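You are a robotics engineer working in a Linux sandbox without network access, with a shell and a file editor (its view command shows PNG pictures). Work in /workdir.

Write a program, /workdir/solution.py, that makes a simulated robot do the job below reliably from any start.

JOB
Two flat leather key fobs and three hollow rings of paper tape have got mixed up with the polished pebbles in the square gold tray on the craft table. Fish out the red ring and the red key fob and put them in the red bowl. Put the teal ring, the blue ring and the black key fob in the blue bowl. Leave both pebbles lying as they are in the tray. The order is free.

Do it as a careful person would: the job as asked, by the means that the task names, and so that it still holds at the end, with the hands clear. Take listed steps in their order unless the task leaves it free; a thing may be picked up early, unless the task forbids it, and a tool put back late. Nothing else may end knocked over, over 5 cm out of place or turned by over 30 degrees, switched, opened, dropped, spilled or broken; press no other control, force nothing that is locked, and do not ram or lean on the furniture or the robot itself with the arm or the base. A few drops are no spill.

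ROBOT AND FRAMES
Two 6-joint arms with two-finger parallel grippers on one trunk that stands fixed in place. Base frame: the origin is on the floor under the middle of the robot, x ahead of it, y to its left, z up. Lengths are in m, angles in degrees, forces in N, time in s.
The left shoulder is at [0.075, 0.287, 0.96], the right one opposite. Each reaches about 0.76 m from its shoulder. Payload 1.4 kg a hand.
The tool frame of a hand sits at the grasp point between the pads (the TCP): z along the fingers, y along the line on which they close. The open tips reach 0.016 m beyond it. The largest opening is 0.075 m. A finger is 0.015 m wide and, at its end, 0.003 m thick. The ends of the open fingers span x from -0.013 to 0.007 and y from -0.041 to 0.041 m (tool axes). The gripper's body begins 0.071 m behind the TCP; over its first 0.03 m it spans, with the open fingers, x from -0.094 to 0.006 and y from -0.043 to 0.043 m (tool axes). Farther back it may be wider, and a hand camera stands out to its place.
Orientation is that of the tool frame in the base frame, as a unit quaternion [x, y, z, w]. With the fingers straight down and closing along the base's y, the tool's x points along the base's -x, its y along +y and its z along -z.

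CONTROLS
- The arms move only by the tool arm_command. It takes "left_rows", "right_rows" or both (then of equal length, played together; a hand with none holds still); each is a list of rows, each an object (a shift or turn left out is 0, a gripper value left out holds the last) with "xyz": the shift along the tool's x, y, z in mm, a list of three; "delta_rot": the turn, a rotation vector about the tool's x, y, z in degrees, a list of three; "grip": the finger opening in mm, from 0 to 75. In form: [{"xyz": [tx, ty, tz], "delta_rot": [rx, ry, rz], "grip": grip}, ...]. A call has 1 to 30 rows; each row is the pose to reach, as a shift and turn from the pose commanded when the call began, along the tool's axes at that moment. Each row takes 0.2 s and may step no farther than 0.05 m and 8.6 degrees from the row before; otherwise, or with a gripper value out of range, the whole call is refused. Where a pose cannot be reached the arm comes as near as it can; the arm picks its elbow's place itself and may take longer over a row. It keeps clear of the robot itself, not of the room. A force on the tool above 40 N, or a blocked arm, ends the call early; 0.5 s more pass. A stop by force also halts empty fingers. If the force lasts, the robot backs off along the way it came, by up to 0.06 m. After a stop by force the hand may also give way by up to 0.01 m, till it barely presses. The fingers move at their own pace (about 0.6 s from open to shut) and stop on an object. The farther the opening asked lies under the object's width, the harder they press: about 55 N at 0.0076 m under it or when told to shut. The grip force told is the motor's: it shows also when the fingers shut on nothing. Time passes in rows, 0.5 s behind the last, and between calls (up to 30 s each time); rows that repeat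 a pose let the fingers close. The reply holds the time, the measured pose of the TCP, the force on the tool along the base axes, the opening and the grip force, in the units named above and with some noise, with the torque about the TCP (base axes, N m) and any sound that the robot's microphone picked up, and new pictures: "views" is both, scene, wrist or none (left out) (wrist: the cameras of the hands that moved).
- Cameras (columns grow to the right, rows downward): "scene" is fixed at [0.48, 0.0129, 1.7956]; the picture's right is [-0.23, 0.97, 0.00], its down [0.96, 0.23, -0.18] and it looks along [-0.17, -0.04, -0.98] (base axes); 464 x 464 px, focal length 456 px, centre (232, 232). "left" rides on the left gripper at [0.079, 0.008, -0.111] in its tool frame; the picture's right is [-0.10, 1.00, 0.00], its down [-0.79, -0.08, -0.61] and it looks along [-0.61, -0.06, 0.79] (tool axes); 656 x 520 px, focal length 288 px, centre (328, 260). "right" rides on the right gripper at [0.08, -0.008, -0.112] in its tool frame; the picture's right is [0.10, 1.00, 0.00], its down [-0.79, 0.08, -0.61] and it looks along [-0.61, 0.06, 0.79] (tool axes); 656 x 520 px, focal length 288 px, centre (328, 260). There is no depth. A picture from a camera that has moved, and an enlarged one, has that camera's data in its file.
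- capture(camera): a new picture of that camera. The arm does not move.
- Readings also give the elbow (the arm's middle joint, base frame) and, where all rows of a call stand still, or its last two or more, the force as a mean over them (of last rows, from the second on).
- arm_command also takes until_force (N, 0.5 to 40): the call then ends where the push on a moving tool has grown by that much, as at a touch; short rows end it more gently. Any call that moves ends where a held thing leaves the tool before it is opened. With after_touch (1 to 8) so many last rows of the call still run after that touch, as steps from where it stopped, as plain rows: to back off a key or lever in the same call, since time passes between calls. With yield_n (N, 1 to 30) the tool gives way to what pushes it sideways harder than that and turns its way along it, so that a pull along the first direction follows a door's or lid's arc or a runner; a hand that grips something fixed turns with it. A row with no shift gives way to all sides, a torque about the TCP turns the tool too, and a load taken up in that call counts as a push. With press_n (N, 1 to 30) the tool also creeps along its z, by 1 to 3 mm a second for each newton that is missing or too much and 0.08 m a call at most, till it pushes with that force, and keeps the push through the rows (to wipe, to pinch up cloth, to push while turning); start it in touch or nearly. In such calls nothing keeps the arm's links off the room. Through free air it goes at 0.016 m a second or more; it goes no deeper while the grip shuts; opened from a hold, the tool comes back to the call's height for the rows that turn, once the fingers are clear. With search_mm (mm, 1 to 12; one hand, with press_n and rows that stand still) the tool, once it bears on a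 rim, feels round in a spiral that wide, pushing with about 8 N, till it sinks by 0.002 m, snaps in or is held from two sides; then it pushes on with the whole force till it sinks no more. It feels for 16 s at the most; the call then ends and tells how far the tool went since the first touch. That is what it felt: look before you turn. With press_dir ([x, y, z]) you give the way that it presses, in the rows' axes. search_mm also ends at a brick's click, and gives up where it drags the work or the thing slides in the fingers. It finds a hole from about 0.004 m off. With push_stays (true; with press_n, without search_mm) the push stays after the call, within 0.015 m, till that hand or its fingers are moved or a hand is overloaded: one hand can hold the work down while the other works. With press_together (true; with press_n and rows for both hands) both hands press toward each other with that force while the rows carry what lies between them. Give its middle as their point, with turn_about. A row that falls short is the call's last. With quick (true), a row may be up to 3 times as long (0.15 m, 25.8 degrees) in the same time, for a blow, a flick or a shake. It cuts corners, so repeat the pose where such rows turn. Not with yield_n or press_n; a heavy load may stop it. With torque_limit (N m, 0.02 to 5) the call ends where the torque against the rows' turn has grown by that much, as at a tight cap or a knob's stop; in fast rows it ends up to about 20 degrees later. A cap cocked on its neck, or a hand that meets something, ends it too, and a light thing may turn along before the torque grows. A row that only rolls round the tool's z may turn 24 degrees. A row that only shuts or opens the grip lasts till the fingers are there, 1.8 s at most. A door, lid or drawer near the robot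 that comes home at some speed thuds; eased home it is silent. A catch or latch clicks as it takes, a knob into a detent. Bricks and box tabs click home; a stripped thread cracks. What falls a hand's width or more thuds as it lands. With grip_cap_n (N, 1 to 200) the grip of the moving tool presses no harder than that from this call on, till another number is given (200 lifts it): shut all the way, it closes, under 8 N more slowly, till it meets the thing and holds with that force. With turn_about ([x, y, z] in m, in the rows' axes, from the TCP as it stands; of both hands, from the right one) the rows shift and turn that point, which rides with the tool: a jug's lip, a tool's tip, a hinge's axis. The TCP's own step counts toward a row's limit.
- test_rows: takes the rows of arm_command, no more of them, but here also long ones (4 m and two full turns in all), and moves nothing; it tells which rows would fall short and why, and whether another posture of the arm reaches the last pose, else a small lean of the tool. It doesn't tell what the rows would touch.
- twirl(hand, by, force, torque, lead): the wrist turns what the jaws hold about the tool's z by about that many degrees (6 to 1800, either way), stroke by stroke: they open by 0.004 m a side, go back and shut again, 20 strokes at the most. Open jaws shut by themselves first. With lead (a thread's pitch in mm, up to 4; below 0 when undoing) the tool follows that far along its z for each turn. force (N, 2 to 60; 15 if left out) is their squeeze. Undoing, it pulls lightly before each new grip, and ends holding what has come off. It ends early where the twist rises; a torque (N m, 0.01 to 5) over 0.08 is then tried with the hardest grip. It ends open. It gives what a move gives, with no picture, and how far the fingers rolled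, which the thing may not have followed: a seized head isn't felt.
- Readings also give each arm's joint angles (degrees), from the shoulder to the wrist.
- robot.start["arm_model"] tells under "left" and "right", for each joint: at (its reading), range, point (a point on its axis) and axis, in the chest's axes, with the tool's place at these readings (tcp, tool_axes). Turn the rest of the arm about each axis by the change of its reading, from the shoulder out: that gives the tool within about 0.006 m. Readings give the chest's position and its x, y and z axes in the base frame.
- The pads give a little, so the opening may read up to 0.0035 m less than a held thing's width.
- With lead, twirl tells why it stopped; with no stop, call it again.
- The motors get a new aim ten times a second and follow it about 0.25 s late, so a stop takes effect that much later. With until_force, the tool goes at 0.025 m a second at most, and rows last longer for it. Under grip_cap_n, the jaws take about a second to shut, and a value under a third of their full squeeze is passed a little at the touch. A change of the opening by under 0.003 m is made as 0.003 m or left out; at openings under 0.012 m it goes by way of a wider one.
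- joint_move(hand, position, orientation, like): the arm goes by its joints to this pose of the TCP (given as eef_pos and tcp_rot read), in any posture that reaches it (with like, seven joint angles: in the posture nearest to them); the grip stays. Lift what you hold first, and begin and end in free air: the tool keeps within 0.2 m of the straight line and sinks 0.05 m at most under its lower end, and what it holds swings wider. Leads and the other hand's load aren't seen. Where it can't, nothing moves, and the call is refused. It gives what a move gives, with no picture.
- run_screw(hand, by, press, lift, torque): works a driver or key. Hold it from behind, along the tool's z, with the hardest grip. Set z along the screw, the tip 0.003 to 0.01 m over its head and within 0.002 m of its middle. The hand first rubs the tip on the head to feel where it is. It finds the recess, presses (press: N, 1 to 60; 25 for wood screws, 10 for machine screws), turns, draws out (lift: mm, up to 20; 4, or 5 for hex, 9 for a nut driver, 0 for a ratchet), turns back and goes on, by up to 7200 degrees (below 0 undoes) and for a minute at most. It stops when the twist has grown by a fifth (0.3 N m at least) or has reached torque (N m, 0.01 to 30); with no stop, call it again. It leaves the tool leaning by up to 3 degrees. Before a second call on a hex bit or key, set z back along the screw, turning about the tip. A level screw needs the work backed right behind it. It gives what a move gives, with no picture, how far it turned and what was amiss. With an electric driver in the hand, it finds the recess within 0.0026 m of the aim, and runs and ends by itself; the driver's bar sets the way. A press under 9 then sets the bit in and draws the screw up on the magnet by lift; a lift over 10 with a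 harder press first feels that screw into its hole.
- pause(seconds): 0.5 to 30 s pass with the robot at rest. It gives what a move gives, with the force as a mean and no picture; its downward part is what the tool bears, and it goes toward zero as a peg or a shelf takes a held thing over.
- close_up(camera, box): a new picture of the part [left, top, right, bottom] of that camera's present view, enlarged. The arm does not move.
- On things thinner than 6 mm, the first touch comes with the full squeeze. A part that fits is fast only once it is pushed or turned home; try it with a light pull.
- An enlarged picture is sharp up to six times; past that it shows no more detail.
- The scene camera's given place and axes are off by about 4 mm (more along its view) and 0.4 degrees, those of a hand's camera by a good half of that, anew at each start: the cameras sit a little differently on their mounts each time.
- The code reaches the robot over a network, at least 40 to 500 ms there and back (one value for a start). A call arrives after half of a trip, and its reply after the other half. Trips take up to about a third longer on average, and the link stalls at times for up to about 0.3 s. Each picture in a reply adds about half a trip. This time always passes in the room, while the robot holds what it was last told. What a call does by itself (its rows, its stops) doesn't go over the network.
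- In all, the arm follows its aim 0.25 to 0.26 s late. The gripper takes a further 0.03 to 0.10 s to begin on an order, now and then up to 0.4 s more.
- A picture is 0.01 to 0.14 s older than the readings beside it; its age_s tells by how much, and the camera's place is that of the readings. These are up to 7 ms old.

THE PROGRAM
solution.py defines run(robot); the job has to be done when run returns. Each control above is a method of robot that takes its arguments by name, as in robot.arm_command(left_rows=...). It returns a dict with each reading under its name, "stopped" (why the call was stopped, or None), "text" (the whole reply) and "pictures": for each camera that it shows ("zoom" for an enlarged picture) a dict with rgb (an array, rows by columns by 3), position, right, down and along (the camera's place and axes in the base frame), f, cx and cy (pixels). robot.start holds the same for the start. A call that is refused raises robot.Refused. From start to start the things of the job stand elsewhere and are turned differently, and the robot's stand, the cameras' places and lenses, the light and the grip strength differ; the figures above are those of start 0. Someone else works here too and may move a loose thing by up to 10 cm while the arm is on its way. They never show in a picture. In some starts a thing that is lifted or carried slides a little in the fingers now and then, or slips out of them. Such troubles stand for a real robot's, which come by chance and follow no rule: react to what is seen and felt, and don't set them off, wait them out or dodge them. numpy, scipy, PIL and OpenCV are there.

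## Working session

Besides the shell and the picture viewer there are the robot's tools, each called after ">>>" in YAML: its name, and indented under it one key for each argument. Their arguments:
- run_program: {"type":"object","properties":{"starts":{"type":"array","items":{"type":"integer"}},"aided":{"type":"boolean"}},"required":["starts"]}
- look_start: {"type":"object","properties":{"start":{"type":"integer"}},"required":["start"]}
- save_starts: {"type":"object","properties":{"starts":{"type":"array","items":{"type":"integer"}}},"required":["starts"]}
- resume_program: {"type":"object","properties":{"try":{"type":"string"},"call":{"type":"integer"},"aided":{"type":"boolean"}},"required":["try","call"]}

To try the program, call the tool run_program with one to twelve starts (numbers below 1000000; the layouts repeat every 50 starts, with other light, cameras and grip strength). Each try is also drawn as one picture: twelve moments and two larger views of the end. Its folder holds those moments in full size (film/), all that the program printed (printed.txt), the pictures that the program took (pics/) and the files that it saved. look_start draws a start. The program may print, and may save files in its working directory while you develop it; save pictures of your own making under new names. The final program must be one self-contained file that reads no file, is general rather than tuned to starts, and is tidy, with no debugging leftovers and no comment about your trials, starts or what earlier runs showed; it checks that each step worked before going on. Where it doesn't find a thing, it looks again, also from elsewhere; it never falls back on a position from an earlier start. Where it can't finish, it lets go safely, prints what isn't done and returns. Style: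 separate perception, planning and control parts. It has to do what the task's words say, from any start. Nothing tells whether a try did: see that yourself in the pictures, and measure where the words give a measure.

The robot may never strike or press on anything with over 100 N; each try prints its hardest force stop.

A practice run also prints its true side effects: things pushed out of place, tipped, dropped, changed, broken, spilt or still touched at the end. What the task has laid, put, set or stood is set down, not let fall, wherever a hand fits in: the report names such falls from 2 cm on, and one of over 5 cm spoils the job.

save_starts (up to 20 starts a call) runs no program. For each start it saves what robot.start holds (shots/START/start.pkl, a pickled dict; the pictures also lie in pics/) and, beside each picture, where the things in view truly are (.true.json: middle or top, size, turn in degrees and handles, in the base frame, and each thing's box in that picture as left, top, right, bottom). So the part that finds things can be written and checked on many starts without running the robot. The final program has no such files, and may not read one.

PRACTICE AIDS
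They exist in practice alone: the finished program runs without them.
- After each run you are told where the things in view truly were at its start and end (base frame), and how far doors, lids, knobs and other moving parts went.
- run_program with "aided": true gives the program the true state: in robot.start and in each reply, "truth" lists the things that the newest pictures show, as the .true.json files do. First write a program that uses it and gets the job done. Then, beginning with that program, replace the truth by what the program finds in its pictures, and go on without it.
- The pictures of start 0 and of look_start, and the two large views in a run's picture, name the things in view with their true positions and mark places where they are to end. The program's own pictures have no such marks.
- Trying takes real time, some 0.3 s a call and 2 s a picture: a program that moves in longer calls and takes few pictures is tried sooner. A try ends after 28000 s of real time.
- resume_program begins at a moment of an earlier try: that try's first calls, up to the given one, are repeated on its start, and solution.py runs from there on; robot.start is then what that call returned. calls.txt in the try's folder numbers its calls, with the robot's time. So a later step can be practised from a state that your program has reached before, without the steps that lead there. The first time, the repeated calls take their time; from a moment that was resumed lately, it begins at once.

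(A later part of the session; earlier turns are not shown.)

```bash
cd /workdir && cat src/d_control.py
```

```text
# ======================================================================================
# Control
# ======================================================================================

GRIP_FORCE = 8.0  # N
EMPTY_GAP = 0.0015
# How far the hand's pose may be from where it is believed to be, before and after its first sighting.
UNCALIBRATED = np.array([0.02] * 3 + [4 * DEG] * 3)
CALIBRATED = np.array([0.02] * 3 + [1.2 * DEG] * 3)


class Setback(Exception):
    """A step did not work; the table has to be surveyed again."""


class Arm:
    """One arm. Poses are true ones in the surveyed room, unless they are called read or commanded."""

    def __init__(self, robot, side):
        self.robot, self.side = robot, side
        self.kinematics = Kinematics(robot.start, side)
        self.reply = robot.start
        self.commanded = self.read
        self.load = None          # the thing in the fingers, in the tool frame
        self.error = np.zeros(6)  # true less read pose; its turn is in axes that swing round with the arm
        self.sightings = []       # (place, error) of each time that the camera told the true pose
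        self.mount = (0.6, None)  # best (quality, pose) of the camera in the tool frame
        self.camera_view()

    # ---- readings

    @property
    def read(self):
        return Pose(np.array(self.reply[f"{self.side}_eef_pos"]),
                    Rotation.from_quat(self.reply[f"{self.side}_tcp_rot"]).as_matrix())

    @property
    def gap(self):
        return self.reply[f"{self.side}_finger_gap"]

    @property
    def release_gap(self):
        return self.gap + RELEASE_GAP

    @property
    def pose(self):
        return self.read.nudged(self.error_at(self.read.p))

    @property
    def lag(self):
        """How far friction, sag or a touch keep the tool from its command."""
        return self.read.step_to(self.commanded)

    @property
    def reach(self):
        return apart(self.read.p, self.kinematics.shoulder)

    @property
    def uncertainty(self):
        return CALIBRATED if self.sightings else UNCALIBRATED

    def error_at(self, point):
        return np.r_[self.error[:3], turn(self.kinematics.azimuth(point) * UP) @ self.error[3:]]

    def as_read(self, pose):
        return pose.nudged(-self.error_at(pose.p))

    def camera_view(self):
        """The last picture of the hand's camera, in the tool frame, with the hand masked out."""
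        view = View.of(self.reply["pictures"][self.side])
        view = view.at(self.read.inverse() @ view.pose)
        if self.gap > 0.055:
            self.mount = max(self.mount, calibrate_mount(view, self.gap), key=lambda mount: mount[0])
        palm = np.vstack([finger_points(FULL_GAP, side)[-8:] for side in (1, -1)])
        return view.at(self.mount[1] or view.pose).without(
            finger_points(self.gap, 1), finger_points(self.gap, -1), np.vstack([palm, palm - 0.04 * UP]))

    def look(self):
        """A new picture of the hand's camera, placed in the room. It also tells how a load sits in the fingers."""
        self.call([self.commanded], views="wrist")
        view = self.camera_view()
        if self.load:
            fit = fit_outlines(view, [self.load], [IN_THE_FINGERS], reaches=(10, 8, 5, 4, 3, 3))
            debug(f"    in hand {fit.support[0]:.2f} {(self.load.pose.step_to(fit.things[0].pose) * np.repeat([1e3, 1 / DEG], 3)).round(1)} gap {self.gap}")
            if fit.support[0] > SEEN:
                self.load = fit.things[0]
            view = view.without(self.load.corners, grow=8)
        return view.at(self.pose @ view.pose)

    def learn(self, view, fitted):
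        """Learn the tool's true pose from a picture of `look` and the place that its camera has been fitted to."""
        pose = fitted.pose @ view.pose.inverse() @ self.pose
        error = self.read.step_to(pose)
        self.error = np.r_[error[:3], error[3:] @ turn(self.kinematics.azimuth(pose.p) * UP)]
        self.sightings.append((pose.p, self.error))
        debug(f"    error {(error[:3] * 1e3).round(1)} {(error[3:] / DEG).round(1)} mount {self.mount[0]:.2f}")

    # ---- moving

    def call(self, poses, gap=None, views="none", **options):
        rows = []
        for pose in poses:
            relative = self.commanded.inverse() @ pose
            rows.append({"xyz": (1000 * relative.p).tolist(),
                         "delta_rot": Rotation.from_matrix(relative.R).as_rotvec(degrees=True).tolist()})
            if gap is not None:
                rows[-1]["grip"] = 1000 * float(np.clip(gap, 0, FULL_GAP))
        try:
            self.reply = self.robot.arm_command(**{f"{self.side}_rows": rows}, views=views, **options)
        except self.robot.Refused as refusal:
            raise Setback(f"a move was refused: {refusal}") from None
        ended_short = self.reply["stopped"] or f"{self.side} hand out of reach" in self.reply["text"]
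        self.commanded = self.read if ended_short else poses[-1]
        if ended_short: debug("    short:", self.reply["text"].splitlines()[-1])
        if self.reply["stopped"]:
            raise Setback(self.reply["stopped"])
        if self.load and self.gap < EMPTY_GAP:
            raise Setback(f"the {self.load.name} has left the fingers")

    def follow(self, path, pace, gap=None):
        """Command poses along the path, in rows of at most `pace` metres and 7 degrees."""
        path = [self.commanded, *path]
        steps = [a.step_to(b) for a, b in zip(path, path[1:])]
        lengths = [max(np.linalg.norm(step[:3]) / pace, np.linalg.norm(step[3:]) / (7 * DEG), 1e-6) for step in steps]
        marks = np.cumsum([0] + lengths)
        poses = []
        for mark in np.linspace(0, marks[-1], int(np.ceil(marks[-1])) + 1)[1:]:
            k = min(np.searchsorted(marks, mark) - 1, len(steps) - 1)
            poses.append(path[k].nudged(steps[k] * (mark - marks[k]) / lengths[k]))
        poses.append(poses[-1])
        for first in range(0, len(poses), 30):
            self.call(poses[first:first + 30], gap)

    def swing(self, pose, gap=None, pace=0.03):
        """A long move above the things, with the errors that the arm showed last near its goal."""
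        if self.sightings:
            _, self.error = min(reversed(self.sightings), key=lambda sighting: round(apart(sighting[0], pose.p), 2))
        goal = self.as_read(pose).shifted(max(self.lag[2], 0) * UP)
        self.follow(self.kinematics.swing(self.commanded, goal, lambda tool: lowest(tool, self.gap, self.load)), pace, gap)

    def approach(self, pose, tolerance, gap=None):
        """A short move, corrected until the tool stands at the pose or slightly under it."""
        for attempt in range(4):
            miss = self.pose.step_to(pose)
            debug(f"      miss {(miss[:3] * 1e3).round(1)} {(miss[3:] / DEG).round(1)} lag {(self.lag[:3] * 1e3).round(1)}")
            if 0 < miss[2] < 0.005:
                miss[2] = 0
            if (np.linalg.norm(miss[:2]) < tolerance and miss[2] > -2 * tolerance and miss[2] <= 0
                    and np.linalg.norm(miss[3:]) < 1 * DEG and (attempt or gap is None)):
                return
            if self.lag[2] < -0.025:
                raise Setback("something is in the hand's way")
            self.follow([self.commanded.nudged(miss)], 0.015, gap)

    def descend(self, pose, beyond=0.0):
        """Down to the pose, or so far beyond it, unless the tool touches first. Gives its height over the pose."""
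        most_lag = max(0.03 * self.reach, 0.005 - self.lag[2])
        for _ in range(10):
            miss = self.pose.step_to(pose)
            height, spare = -miss[2], most_lag + self.lag[2]
            debug(f"      down {(miss[:3] * 1e3).round(1)} {(miss[3:] / DEG).round(1)} lag {self.lag[2] * 1e3:.1f} of {most_lag * 1e3:.1f} F {self.reply[self.side + '_force']}")
            if height + beyond < 0.001 or spare < 0.001:
                break
            if height > 0.005:
                step = np.r_[miss[:2], -np.clip(height - 0.006, 0.002, 0.010), miss[3:]]
            else:
                step = np.r_[0, 0, -min(height + beyond, spare), 0, 0, 0]
            self.follow([self.commanded.nudged(step)], 0.005)
        return self.pose.p[2] - pose.p[2]

    def rise(self, height):
        """Straight up till fingers and load are at least this high."""
        for _ in range(3):
            missing = height - lowest(self.pose, self.gap, self.load)
            debug(f"      rise {missing * 1e3:.1f} lag {self.lag[2] * 1e3:.1f}")
            if missing < 0.002:
                return
            self.follow([self.read.shifted((missing + max(self.lag[2], 0.012 * self.reach)) * UP)], 0.015)

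    def shut(self):
        self.call([self.commanded], 0.0, grip_cap_n=GRIP_FORCE)
        self.call([self.commanded] * 2)

    def open(self, gap):
        self.load = None
        self.call([self.commanded], gap)

    def carry_over(self, pose):
        """Lift the load and bring it to above this tool pose."""
        self.rise(CARRY_Z)
        self.swing(raised(pose, self.gap, CARRY_Z, self.load), pace=0.025)

    def hover(self, pose, gap=None):
        """From above, come down to a little over this tool pose, lining up before the level of the rims."""
        self.approach(raised(pose, gap or self.gap, TRAY_RIM_Z + 0.010, self.load), 0.003, gap)
        self.approach(pose.shifted(0.024 * UP), 0.003)

    def release(self):
        debug(f"    released at {(self.pose @ self.load.pose).p.round(4)} bottom {self.load.at(self.pose @ self.load.pose).bottom:.4f} gap {self.gap}")
        self.open(self.release_gap)
        self.rise(LOOK_Z)

    def put_down(self, pose, most_height):
        """Carry the load to this tool pose and let it go there, unless it comes to rest too high."""
        self.carry_over(pose)
        self.hover(pose)
        if self.descend(pose, beyond=0.001) > most_height:
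            raise Setback(f"the {self.load.name} is held up above its place")
        self.release()

    def park(self):
        """Up and out to the side, clear of the table and of the scene camera's view of it."""
        outward = np.sign(self.kinematics.shoulder[1]) * 50 * DEG
        place = np.r_[(self.kinematics.shoulder + 0.26 * heading(outward))[:2], 0.99]
        if np.linalg.norm(self.pose.p - place) > 0.04:
            self.rise(LOOK_Z)
            self.swing(Pose(place, tool_axes(heading(outward + np.pi / 2), 5 * DEG)), pace=0.04)


# ======================================================================================
# The job
# ======================================================================================

MOST_TRIES = 8     # for each thing
MOST_DRIFT = 0.025  # a thing seen farther than this from its place has been moved; else the hand is off
DETOUR_COST = 12   # of setting a thing down in the tray on its way, against the costs of the planner


@dataclass
class Task:
    shape: Shape
    colour: str
    bowl: str
    tries: int = 0
    set_down: bool = False   # a hand has set it into its bowl
    in_bowl: bool = False    # it was in its bowl when last seen
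    last_seen: np.ndarray = None
    failed_lines: list = field(default_factory=list)  # closing lines of grasps that came to nothing

    @property
    def name(self):
        return f"{self.colour} {self.shape.name}"

    @property
    def done(self):
        return self.set_down and self.in_bowl


@dataclass
class Plan:
    arm: Arm
    grasp: Grasp
    direct: bool  # straight to the bowl, not by way of a better place in the tray
    cost: float


class Job:
    def __init__(self, robot):
        self.arms = [Arm(robot, side) for side in ("left", "right")]
        self.surveyor = Surveyor(robot)
        self.scene = Scene()
        # The flat fobs go first, so that the rings come to lie on them.
        self.tasks = [Task(FOB, "red", "red"), Task(RING, "red", "red"),
                      Task(FOB, "black", "blue"), Task(RING, "teal", "blue"), Task(RING, "blue", "blue")]

    # ---- knowing where things are

    def survey(self, tasks):
        self.scene = self.surveyor.survey([(task.shape, task.colour) for task in tasks],
                                          [task.name for task in tasks if task.done], self.scene)
        if self.scene.tray is None:
            raise Setback("the tray is not to be seen")
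        for task in tasks:
            if task.name in self.scene.items:
                self.note(task, self.scene.items[task.name])

    def note(self, task, item):
        self.scene.items[task.name] = item
        bowl = self.scene.bowl_at(item.pose.p)
        task.last_seen = item.pose.p
        task.in_bowl = bowl is not None and bowl.colour == task.bowl
        task.set_down = task.set_down and task.in_bowl

    def look_around(self, shape, colour, points):
        """Seek with the hands' cameras what the scene camera has not found."""
        for point in points:
            arm = min(self.arms, key=lambda option: apart(option.kinematics.shoulder, point))
            vantage = plan_look(arm, point)
            if vantage is None:
                continue
            arm.swing(vantage, gap=FULL_GAP)
            view = arm.look()
            arm.park()
            level = BOWL_RIM_Z if shape is BOWL else self.scene.floor_at(point)
            quality, thing = (find if shape is BOWL else find_anyhow)(view, Thing.lying(shape, colour, point, level), 0.12)
            debug(f"    look around {point.round(3)} {quality:.2f} {thing.pose.p.round(3)}")
            if quality > SEEN + 0.1:
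                return thing
        raise Setback(f"the {colour} {shape.name} is not to be seen")

    def sight_item(self, arm, item, radius, strict):
        """Find the item with the hand's camera, and from it the hand. Gives the item's refined pose."""
        view = arm.look()
        quality, seen = find_anyhow(view, item, radius)
        debug(f"    seen {quality:.2f} {((seen.pose.p - item.pose.p) * 1e3).round(1)} tilt {seen.tilt / DEG:.0f}")
        if quality < SEEN or apart(seen.pose.p, item.pose.p) > radius:
            raise Setback(f"the {item.name} is not where it was")
        raised_by = max(seen.pose.p[2] - item.pose.p[2] - 0.012, 0)  # it may lie on something
        level = item.tilt < 1 * DEG and seen.tilt < 3 * arm.uncertainty[3] + 2 * DEG and not raised_by
        expected = item.at(Pose(item.pose.p + raised_by * UP, (seen.levelled() if level else seen).pose.R))
        landmarks = self.scene.landmarks(item)
        fit = locate_camera(view, expected, seen, landmarks, RESTING if level else TUMBLED, arm.uncertainty)
        debug(f"    support {np.round(fit.support, 2)} sight {np.round(fit.sight, 1)} tilt {fit.things[0].tilt / DEG:.0f} moved {((fit.things[0].pose.p - item.pose.p) * 1e3).round(1)}")
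        for thing, support, sight in zip(landmarks, fit.support[1:], fit.sight[1:]):
            if strict and support < 0.3 and sight > 0.7:
                raise Setback(f"the {thing.name} is not where it was")
        arm.learn(view, fit.view)
        return fit.things[0] if fit.things[0].tilt > 4 * DEG else fit.things[0].levelled()

    def sight_bowl(self, arm, bowl, radius):
        """Find the bowl with the hand's camera, and from it the hand. Gives the bowl as seen, or None."""
        view = arm.look()
        quality, seen = find(view, bowl, radius, freedom=ROCKING)
        debug(f"    bowl {quality:.2f} {((seen.pose.p - bowl.pose.p) * 1e3).round(1)} tilt {seen.tilt / DEG:.0f}")
        if quality < SEEN:
            return None
        if apart(seen.pose.p, bowl.pose.p) > MOST_DRIFT:
            return bowl.at(bowl.pose.shifted((seen.pose.p - bowl.pose.p) * (1, 1, 0)))
        arm.learn(view, locate_camera(view, bowl, seen, [], SURVEYED, arm.uncertainty).view)
        return bowl

    # ---- planning

    def release_in_bowl(self, arm, task, load, gap):
        bowl = self.scene.bowls[task.bowl]
        more_rings = any(other.shape is RING and other.bowl == task.bowl for other in self.tasks if other is not task)
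        return plan_release(arm, self.scene, load, gap, bowl_seats(arm, self.scene, load, bowl, more_rings), bowl)

    def release_in_tray(self, arm, task, load, gap):
        nearer = min(self.arms, key=lambda option: apart(option.kinematics.shoulder, self.scene.bowls[task.bowl].pose.p))
        return plan_release(arm, self.scene, load, gap, tray_seats(self.scene, load, nearer.kinematics.shoulder), None)

    def plan(self, task, item, arms, like=None):
        """The cheapest way to take the item and bring it to its bowl or nearer to it; `like` is a grasp to keep to."""
        def extra_cost(grasp):
            cost = 4.0 * sum(abs(line @ grasp.tool.R[:, 1]) > 0.9 for line in task.failed_lines)
            return cost + (angle_between(like.tool.R, grasp.tool.R) / (20 * DEG) if like else 0)

        best = Plan(None, None, False, np.inf)
        for arm in arms:
            grasps = plan_grasp(arm, self.scene, item, extra_cost)
            for direct, planner in ((True, self.release_in_bowl), (False, self.release_in_tray)):
                for grasp in grasps[:8]:
                    cost = grasp.cost + DETOUR_COST * (not direct)
                    if cost < best.cost - 1:
                        release = planner(arm, task, item.at(grasp.tool.inverse() @ item.pose), grasp.width + RELEASE_GAP)
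                        if release and cost + release.cost < best.cost:
                            best = Plan(arm, grasp, direct, cost + release.cost)
            if best.cost < DETOUR_COST:
                break
        if best.arm is None:
            raise Setback(f"there is no way to take the {item.name}")
        debug(f"    plan {best.arm.side} direct {best.direct} lean {lean_of(best.grasp.tool) / DEG:.0f} closing {best.grasp.tool.R[:2, 1].round(2)} width {best.grasp.width:.3f} gap {best.grasp.gap:.3f} cost {best.grasp.cost:.1f} of {best.cost:.1f}")
        return best

    # ---- acting

    def pick(self, task, item, plan):
        """Take the item and lift it. Gives the plan as it was carried out."""
        arm, strict = plan.arm, task.tries < MOST_TRIES / 2
        for _ in range(3):
            arm.swing(raised(plan.grasp.tool, plan.grasp.gap, LOOK_Z), gap=plan.grasp.gap)
            item = self.sight_item(arm, item, 0.03, strict)
            before, plan = plan, self.plan(task, item, [arm], like=plan.grasp)
            if angle_between(before.grasp.tool.R, plan.grasp.tool.R) < 25 * DEG:
                break
        grasp = plan.grasp
        arm.hover(grasp.tool, grasp.gap)
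        closer = self.sight_item(arm, item, 0.012, strict)
        grasp.tool = grasp.tool.shifted(closer.pose.p - item.pose.p)
        task.failed_lines.append(grasp.tool.R[:, 1])
        if arm.descend(grasp.tool, beyond=0.003 * grasp.on_floor) > 0.006:
            raise Setback(f"the fingers are held up above the {item.name}")
        arm.shut()
        debug(f"    gap {arm.gap} force {arm.reply[arm.side + '_gripper_force']} at {(arm.pose.step_to(grasp.tool)[:3] * 1e3).round(1)}")
        if abs(arm.gap - grasp.width + 0.002) > 0.007:
            arm.open(grasp.gap)
            raise Setback(f"the fingers missed the {item.name}")
        task.failed_lines.pop()
        task.set_down = task.in_bowl = False
        load = arm.pose.inverse() @ closer.pose
        arm.load = closer.at(load.shifted((0, -load.p[1], 0)))
        return plan

    def carry_to_bowl(self, arm, task):
        """Bring the load over its bowl, following the bowl if it has been moved. Gives the way to release it."""
        for _ in range(4):
            bowl, gap = self.scene.bowls[task.bowl], arm.release_gap
            release = self.release_in_bowl(arm, task, arm.load, gap)
            if release is None:
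                break
            debug(f"    release cost {release.cost:.1f} lean {lean_of(release) / DEG:.0f} closing {release.R[:2, 1].round(2)} seat {((release.seat - bowl.pose.p) * 1e3).round(1)}")
            arm.carry_over(release.tool(gap, arm.load))
            seen = self.sight_bowl(arm, bowl, 0.12)
            if seen is bowl:
                return release
            if seen:
                self.scene.shift_bowl(bowl, seen.pose.p - bowl.pose.p)
            elif aside := plan_look(arm, self.scene.tray.pose.p):
                arm.carry_over(aside)
                self.survey([other for other in self.tasks if other.done])
        raise Setback(f"the {task.name} cannot be brought to the {task.bowl} bowl")

    def set_into_bowl(self, arm, task):
        """Set the load down in its bowl. Where it comes to rest too high, lift it and aim again."""
        for most_height in (0.006, 0.006, 0.018):
            release, bowl = self.carry_to_bowl(arm, task), self.scene.bowls[task.bowl]
            arm.hover(release.tool(arm.release_gap, arm.load))
            seen = self.sight_bowl(arm, bowl, 0.02)
            if seen in (bowl, None) and arm.descend(release.tool(arm.release_gap, arm.load), beyond=0.001) < most_height:
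                arm.release()
                task.set_down = True
                return
        raise Setback(f"the {task.name} is held up above its place")

    def let_go(self, arm, origin):
        """After a setback with a load: put it back where it was taken if it is still held, and open the hand."""
        load, arm.load = arm.load, None
        try:
            arm.call([arm.commanded] * 4)
            if arm.gap > EMPTY_GAP:
                arm.load = load
                arm.put_down(origin, np.inf)
                return
        except Setback:
            arm.load = None
            if arm.gap > EMPTY_GAP:
                arm.descend(raised(arm.pose, arm.gap, TABLE_Z, load))
        arm.open(arm.gap + 2 * RELEASE_GAP)

    def transfer(self, task):
        tray = self.scene.tray.pose.p
        if task.bowl not in self.scene.bowls:
            sides = [tray + (x, y, 0) for x in (-0.05, 0.08) for y in (0.28, -0.28)]
            self.scene.bowls[task.bowl] = self.look_around(BOWL, task.bowl, sides)
        bowl = self.scene.bowls[task.bowl]
        if task.name not in self.scene.items:
            points = [point for point in (task.last_seen, bowl.pose.p, tray, (bowl.pose.p + tray) / 2) if point is not None]
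            self.note(task, self.look_around(task.shape, task.colour, points))
            if task.done:
                return
        item = self.scene.items[task.name]
        arms = sorted(self.arms, key=lambda option: apart(option.kinematics.shoulder, bowl.pose.p))
        plan = self.pick(task, item, self.plan(task, item, arms))
        arm = plan.arm
        try:
            if plan.direct:
                self.set_into_bowl(arm, task)
            elif release := self.release_in_tray(arm, task, arm.load, arm.release_gap):
                arm.put_down(release.tool(arm.release_gap, arm.load), 0.018)
        finally:
            task.last_seen = arm.pose.p
            if arm.load:
                self.let_go(arm, plan.grasp.tool)

    def run(self):
        for _ in range(MOST_TRIES * len(self.tasks)):
            try:
                for arm in self.arms:
                    arm.park()
                self.survey(self.tasks)
                task = next((task for task in self.tasks if not task.done and task.tries < MOST_TRIES), None)
                if task is None:
                    break
                task.tries += 2 if task.in_bowl else 1
                debug("TASK", task.name, task.tries)
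                self.transfer(task)
            except Setback as setback:
                print(f"Setback: {setback}")
        for task in self.tasks:
            if not task.in_bowl:
                print(f"Not done: the {task.name} was not seen in the {task.bowl} bowl.")
            elif not task.set_down:
                print(f"Not done properly: the {task.name} fell into the {task.bowl} bowl and could not be set down anew.")
        if all(task.done for task in self.tasks):
            print("Done: all five things were set down and seen in their bowls.")


def run(robot):
    Job(robot).run()
```

```bash
cd /workdir && cat src/z_debug.py build.sh brief.sh replay.py cases.py t11.py t12.py viz.py lg.py; ls runs old
```

```text
import builtins, pickle, traceback, time, random
_lines = []
def debug(*a):
    _lines.append(" ".join(str(x) for x in a))
def print(*a):
    debug("PRINT", *a); builtins.print(str(" ".join(str(x) for x in a))[:90])

DROPS = __DROPS__
_run = run
def run(robot):
    np.set_printoptions(suppress=True, linewidth=200)
    log = [("start", {}, robot.start)]
    class Tap:
        start = robot.start
        Refused = robot.Refused
        def __getattr__(self, name):
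            def call(**kw):
                r = getattr(robot, name)(**kw)
                if r.get("pictures"):
                    debug("      [log", len(log), list(r["pictures"]), "]")
                log.append((name, kw, r))
                return r
            return call
    if DROPS:
        rng = random.Random(int(1e4 * robot.start["left_eef_pos"][0]) + int(1e6 * robot.start["right_eef_pos"][1]) + DROPS)
        dropped = set()
        follow = Arm.follow
        def dropping(self, path, pace, gap=None):
            if self.load and len(path) > 10 and self.load.name not in dropped and apart(path[0].p, path[-1].p) > 0.05:
                dropped.add(self.load.name)
                k = rng.randrange(3, len(path))
                follow(self, path[:k], pace, gap)
                debug("TEST DROP", self.load.name, self.pose.p.round(3))
                load, self.load = self.load, None
                self.call([self.commanded], self.gap + 0.012)
                self.call([self.commanded], 0.0)
                self.load = load
                raise Setback("test drop")
            follow(self, path, pace, gap)
        Arm.follow = dropping
    t = time.process_time()
    try:
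        _run(Tap())
    except Exception:
        debug(traceback.format_exc()); builtins.print("CRASH", traceback.format_exc()[-300:])
    debug("cpu", time.process_time() - t)
    open("debug.txt", "w").write("\n".join(_lines) + "\n")
    pickle.dump(log, open("log.pkl", "wb"))
#!/bin/sh
# ./build.sh [final | drop seed]
cd /workdir
cat src/a_head.py src/b_perception.py src/c_planning.py src/d_control.py > /tmp/all.py
{ cat /tmp/all.py; printf '\n\ndebug = print\n'; } > core.py
if [ "$1" = final ]; then grep -v 'debug(' /tmp/all.py > solution.py
else { cat /tmp/all.py; sed "s/__DROPS__/${1:-0}/" src/z_debug.py; } > solution.py; fi
python3 -c "import core, solution"
#!/bin/sh
# short form of a run's debug.txt
for r in "$@"; do echo "=== $r"; grep -e PRINT -e TASK -e 'TEST' -e 'seen ' -e 'bowl [01]\.[0-9][0-9] \[.*tilt' -e 'in hand' -e 'plan .*direct False' -e 'look around' -e Trace -e Error -e short -e cpu /workdir/runs/$r/debug.txt | cut -c1-110 | awk '/TASK/{printf "\n%s |",$0;next} /seen /&&!/PRINT/{printf " s%s",$2;next} /^    bowl/{printf " b%s",$2;next} /in hand/{printf " h%s",$3;next} {printf " <%s>",$0}'; echo; done
# replays a logged run with the code that made it, and collects the hand-camera cases
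import sys, pickle, importlib.util, numpy as np
from lg import load
def module(path):
    spec=importlib.util.spec_from_file_location('m',path); m=importlib.util.module_from_spec(spec); sys.modules['m']=m; spec.loader.exec_module(m); return m
class Done(BaseException): pass
class Fake:
    Refused=KeyError
    def __init__(s,L): s.L=L; s.start=L[0][2]; s.k=0
    def __getattr__(s,name):
        def call(**kw):
            s.k+=1
            if s.k>=len(s.L) or s.L[s.k][0]!=name: raise Done()
            return s.L[s.k][2]
        return call
def plain(t): return None if t is None else (t.shape.name,t.colour,t.pose.p,t.pose.R)
def collect(run,path):
    P=module(path); P.debug=lambda *a:None; L=load(run); F=Fake(L); cases=[]
    look=P.Arm.look
    job=P.Job(F)
    def hook(arm):
        before=arm.load
        v=look(arm)
        sc=job.scene
        cases.append(dict(run=run,k=F.k,side=arm.side,gap=arm.gap,read=(arm.read.p,arm.read.R),tool=(arm.pose.p,arm.pose.R),pose=(v.pose.p,v.pose.R),focal=v.focal,centre=v.centre,
            clear=v.clear.astype(np.uint8),rgb=v.rgb.astype(np.uint8),bare=arm.camera_view().clear.astype(np.uint8),load_before=plain(before),load=plain(arm.load),bowls=[plain(b) for b in sc.bowls.values()],items=[plain(b) for b in sc.items.values()],tray=plain(sc.tray),first=not arm.sightings))
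        return v
    P.Arm.look=hook
    try: job.run()
    except Done: print('diverged at',F.k,'of',len(L))
    pickle.dump(cases,open(f'/workdir/runs/{run}/cases.pkl','wb')); print(run,len(cases))
if __name__=='__main__':
    collect(sys.argv[1],sys.argv[2])
import pickle, numpy as np, core as P
from core import *
np.set_printoptions(suppress=True, linewidth=220, precision=3)
SH={s.name:s for s in (FOB,RING,BOWL,TRAY)}
def thing(t): return None if t is None else Thing(SH[t[0]],t[1],Pose(t[2],t[3]))
class C: pass
def cases(*runs):
    for run in runs:
        for d in pickle.load(open(f'/workdir/runs/{run}/cases.pkl','rb')):
            c=C(); c.__dict__.update(d)
            c.view=View(d['rgb'].astype(np.float32),Pose(*d['pose']),d['focal'],d['centre'],d['clear'].astype(np.float32))
            c.tool=Pose(*d['tool']); c.read=Pose(*d['read'])
            c.hand=replace(c.view,pose=c.tool.inverse()@c.view.pose,clear=d['bare'].astype(np.float32))
            c.load=thing(d['load']); c.load_before=thing(d['load_before']); c.bowls=[thing(b) for b in d['bowls']]; c.items=[thing(b) for b in d['items']]; c.tray=thing(d['tray'])
            yield c
# stress test: hand-camera sightings from perturbed beliefs
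from cases import *; import sys
rng=np.random.default_rng(0)
what=sys.argv[1]; runs=sys.argv[2:]
for c in cases(*runs):
    if (c.load is None)!=(what=='item'): continue
    if c.load: t=min(c.bowls,key=lambda b:apart(b.pose.p,c.tool.p)); marks=[]
    else:
        t=min(c.items,key=lambda b:apart(b.pose.p,c.tool.p))
        sc=Scene(c.tray,{b.colour:b for b in c.bowls},{i.name:i for i in c.items}); marks=sc.landmarks(t)
    qs=[];ps=[]
    for k in range(6):
        step=np.r_[rng.normal(size=3)*0.005,rng.normal(size=3)*(1.2 if c.load else 2.5)*DEG]*(k>0)
        v=c.view.at(c.view.pose.nudged(step,c.tool.p))
        q,seen=find(v,t,0.12) if c.load else find_anyhow(v,t,0.03)
        fit=locate_camera(v,t,seen,marks,SURVEYED if c.load else (RESTING if seen.tilt<12*DEG else TUMBLED),CALIBRATED if c.load else UNCALIBRATED)
        qs.append(q+(seen.tilt>DEG)*10); ps.append((fit.view.pose@c.hand.pose.inverse()).p-fit.things[0].pose.p)
    ps=np.array(ps); print(c.run,c.k,t.name,np.round(qs,2),(np.linalg.norm(ps-np.median(ps,0),axis=1)*1e3).round(1))
from cases import *; from viz import *; import sys
ims=[]
for spec in sys.argv[2:]:
  run,ks=spec.split(':'); ks=[int(k) for k in ks.split(',')]
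  for c in cases(run):
    if c.k not in ks: continue
    t=min([i for i in c.items if i.shape is FOB],key=lambda b:apart(b.pose.p,c.tool.p))
    q,seen=find(c.view,t,0.03,[t.pose.R],ROCKING)
    print(c.run,c.k,round(q,2),(seen.pose.p-t.pose.p)*1e3,seen.tilt/DEG)
    m=c.view.project(seen.pose.p); 
    ims.append(overlay(P,c.view,[seen],box=(m[0]-130,max(m[1]-110,0),m[0]+130,max(m[1]-110,0)+220)))
tile(ims,sys.argv[1],3)
from PIL import Image, ImageDraw
import numpy as np
def overlay(P, view, things, out=None, zoom=2, box=None):
    im=Image.fromarray(view.rgb.clip(0,255).astype(np.uint8)).resize((view.rgb.shape[1]*zoom,view.rgb.shape[0]*zoom),Image.BICUBIC)
    d=ImageDraw.Draw(im)
    for t in things:
        pts,n=P.model_edges(view,t); px=view.project(pts)
        off,found,ins=P.find_edges(view,P.contrast_image(view,t.shape),px,n,3)
        for (x,y),o,f,s in zip((px+.5)*zoom,off,found,ins):
            c=(0,255,0) if f and abs(o)<1.5 else ((255,255,255) if s else (90,90,90))
            d.ellipse((x-1.5,y-1.5,x+1.5,y+1.5),fill=c)
    if box: im=im.crop([int(b*zoom) for b in box])
    if out: im.save(out)
    return im
def tile(ims,out,cols=3):
    w=max(i.width for i in ims); h=max(i.height for i in ims)
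    S=Image.new('RGB',(w*min(cols,len(ims)),h*((len(ims)+cols-1)//cols)))
    for i,im in enumerate(ims): S.paste(im,((i%cols)*w,(i//cols)*h))
    S.save(out)
import pickle, sys, numpy as np
from PIL import Image
def load(run): return pickle.load(open(f'/workdir/runs/{run}/log.pkl','rb'))
def sheet(items, out, cols=3, scale=1.0):
    ims=[]
    for run,k in items:
        L=load(run); r=L[k][2]
        for cam,p in r['pictures'].items():
            im=Image.fromarray(np.asarray(p['rgb']).astype(np.uint8))
            if scale!=1: im=im.resize((int(im.width*scale),int(im.height*scale)),Image.LANCZOS)
            ims.append(im)
    w=max(i.width for i in ims); h=max(i.height for i in ims)
    rows=(len(ims)+cols-1)//cols
    S=Image.new('RGB',(w*min(cols,len(ims)),h*rows))
    for i,im in enumerate(ims): S.paste(im,((i%cols)*w,(i//cols)*h))
    S.save(out); print(S.size)
if __name__=='__main__':
    run=sys.argv[1]; sheet([(run,int(k)) for k in sys.argv[3:]], sys.argv[2])
old:
core_005.py
core_006.py
v1

runs:
002_start0
003_start0
004_start0
004_start19
004_start2
005_start0
005_start19
005_start2
006_start1
006_start3
006_start4
006_start5
006_start6
006_start7
```

```bash
cd /workdir && ./build.sh && python3 t12.py /tmp/o1.png 006_start5:36,39,54,83,108,112 && python3 t12.py /tmp/o2.png 006_start7:39,44,61,64,80,84,169; ./brief.sh 006_start5 006_start7
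```

```text
006_start5 36 0.81 [ 1.838 -1.476 -2.278] 0.5353604229782404
006_start5 39 0.72 [ 0.672  0.038 -0.996] 0.30813048896038736
006_start5 54 0.78 [-0.681  1.48  -1.95 ] 1.0432141126743342
006_start5 83 0.75 [ 0.662  2.769 -2.13 ] 0.43605966653557154
006_start5 108 0.73 [ 0.628  0.344 -1.431] 1.3063772464656715
006_start5 112 0.73 [ 0.555  0.305 -0.661] 0.48072763857810996
006_start7 39 0.63 [-6.85   3.097 10.859] 5.644829857058789
006_start7 44 0.5 [1.937 0.007 3.073] 2.2909908606609797
006_start7 61 0.62 [-2.13   4.298  1.754] 3.9549966798030187
006_start7 64 0.62 [ 1.601 -9.882 -5.191] 3.627414972139025
006_start7 80 0.56 [ 1.007 -3.255 -0.367] 5.887196950874274
006_start7 84 0.56 [-0.03   0.839  3.447] 6.312666940001709
006_start7 169 0.61 [16.769  5.354 -2.972] 1.0243244924888595
=== 006_start5

TASK red key fob 1 | s1.00 s1.00 <    short: stopped in row 6 (right hand): the held thing left the tool; the commanded pose is now the measured> <PRINT Setback: stopped in row 6 (right hand): the held thing left the tool; the commanded pose is now the meas>
TASK red key fob 2 | s0.81 s0.84 <PRINT Setback: the fingers missed the red key fob>
TASK red key fob 3 | s0.86 s0.95 s0.97 <PRINT Setback: the red key fob has left the fingers>
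TASK red key fob 4 | s0.84 s0.95 s0.97 <PRINT Setback: the fingers are held up above the red key fob>
TASK red key fob 5 | s0.80 s0.97 s0.81 s0.97 <PRINT Setback: the fingers are held up above the red key fob>
TASK red key fob 6 | s0.88 s0.97 s0.83 s0.97 <PRINT Setback: the fingers are held up above the red key fob>
TASK red key fob 7 | s0.84 s0.98 s0.81 s0.97 <PRINT Setback: the fingers are held up above the red key fob>
TASK red key fob 8 | s0.77 s0.67 h0.77 b0.94 h0.88 b0.85
TASK red ring 1 | s0.93 s0.97 h0.51 b0.96 h0.56 b0.92
TASK black key fob 1 | s1.00 s0.00 <PRINT Setback: the black key fob is not where it was>
TASK black key fob 2 | s1.00 s1.00 h0.84 b1.00 h0.50 b1.00
TASK teal ring 1 | s0.97 s0.97 h0.76 b1.00 h0.61 b0.96
TASK blue ring 1 | s0.95 s0.98 h0.56 b0.98 h0.62 b0.98 <PRINT Done: all five things were set down and seen in their bowls.> <cpu 141.665527854>
=== 006_start7

TASK red key fob 1 | s1.00 s1.00 <    short: stopped in row 8 (right hand): the held thing left the tool; the commanded pose is now the measured> <PRINT Setback: stopped in row 8 (right hand): the held thing left the tool; the commanded pose is now the meas>
TASK red key fob 2 | s0.94 s0.91 <    short: stopped in row 1 (right hand): the held thing left the tool; the commanded pose is now the measured> <PRINT Setback: stopped in row 1 (right hand): the held thing left the tool; the commanded pose is now the meas>
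TASK red key fob 3 | s0.72 s0.72 <PRINT Setback: the fingers missed the red key fob>
TASK red key fob 4 | s0.72 s0.69 h0.43 b0.94 h0.24 b0.94
TASK red ring 1 | s0.97 s0.98 h0.67 b1.00 h0.31 b0.94
TASK black key fob 1 | s1.00 s0.16 <PRINT Setback: the black key fob is not where it was>
TASK black key fob 2 | s0.92 s0.92 h0.52 b1.00 h0.14 b0.98
TASK teal ring 1 | s0.98 s0.97 h0.76 b0.98 h0.79 b1.00
TASK blue ring 1 | s0.99 s0.98 h0.49 b0.96 h0.58 b0.98 <PRINT Done: all five things were set down and seen in their bowls.> <cpu 86.160274954>
```

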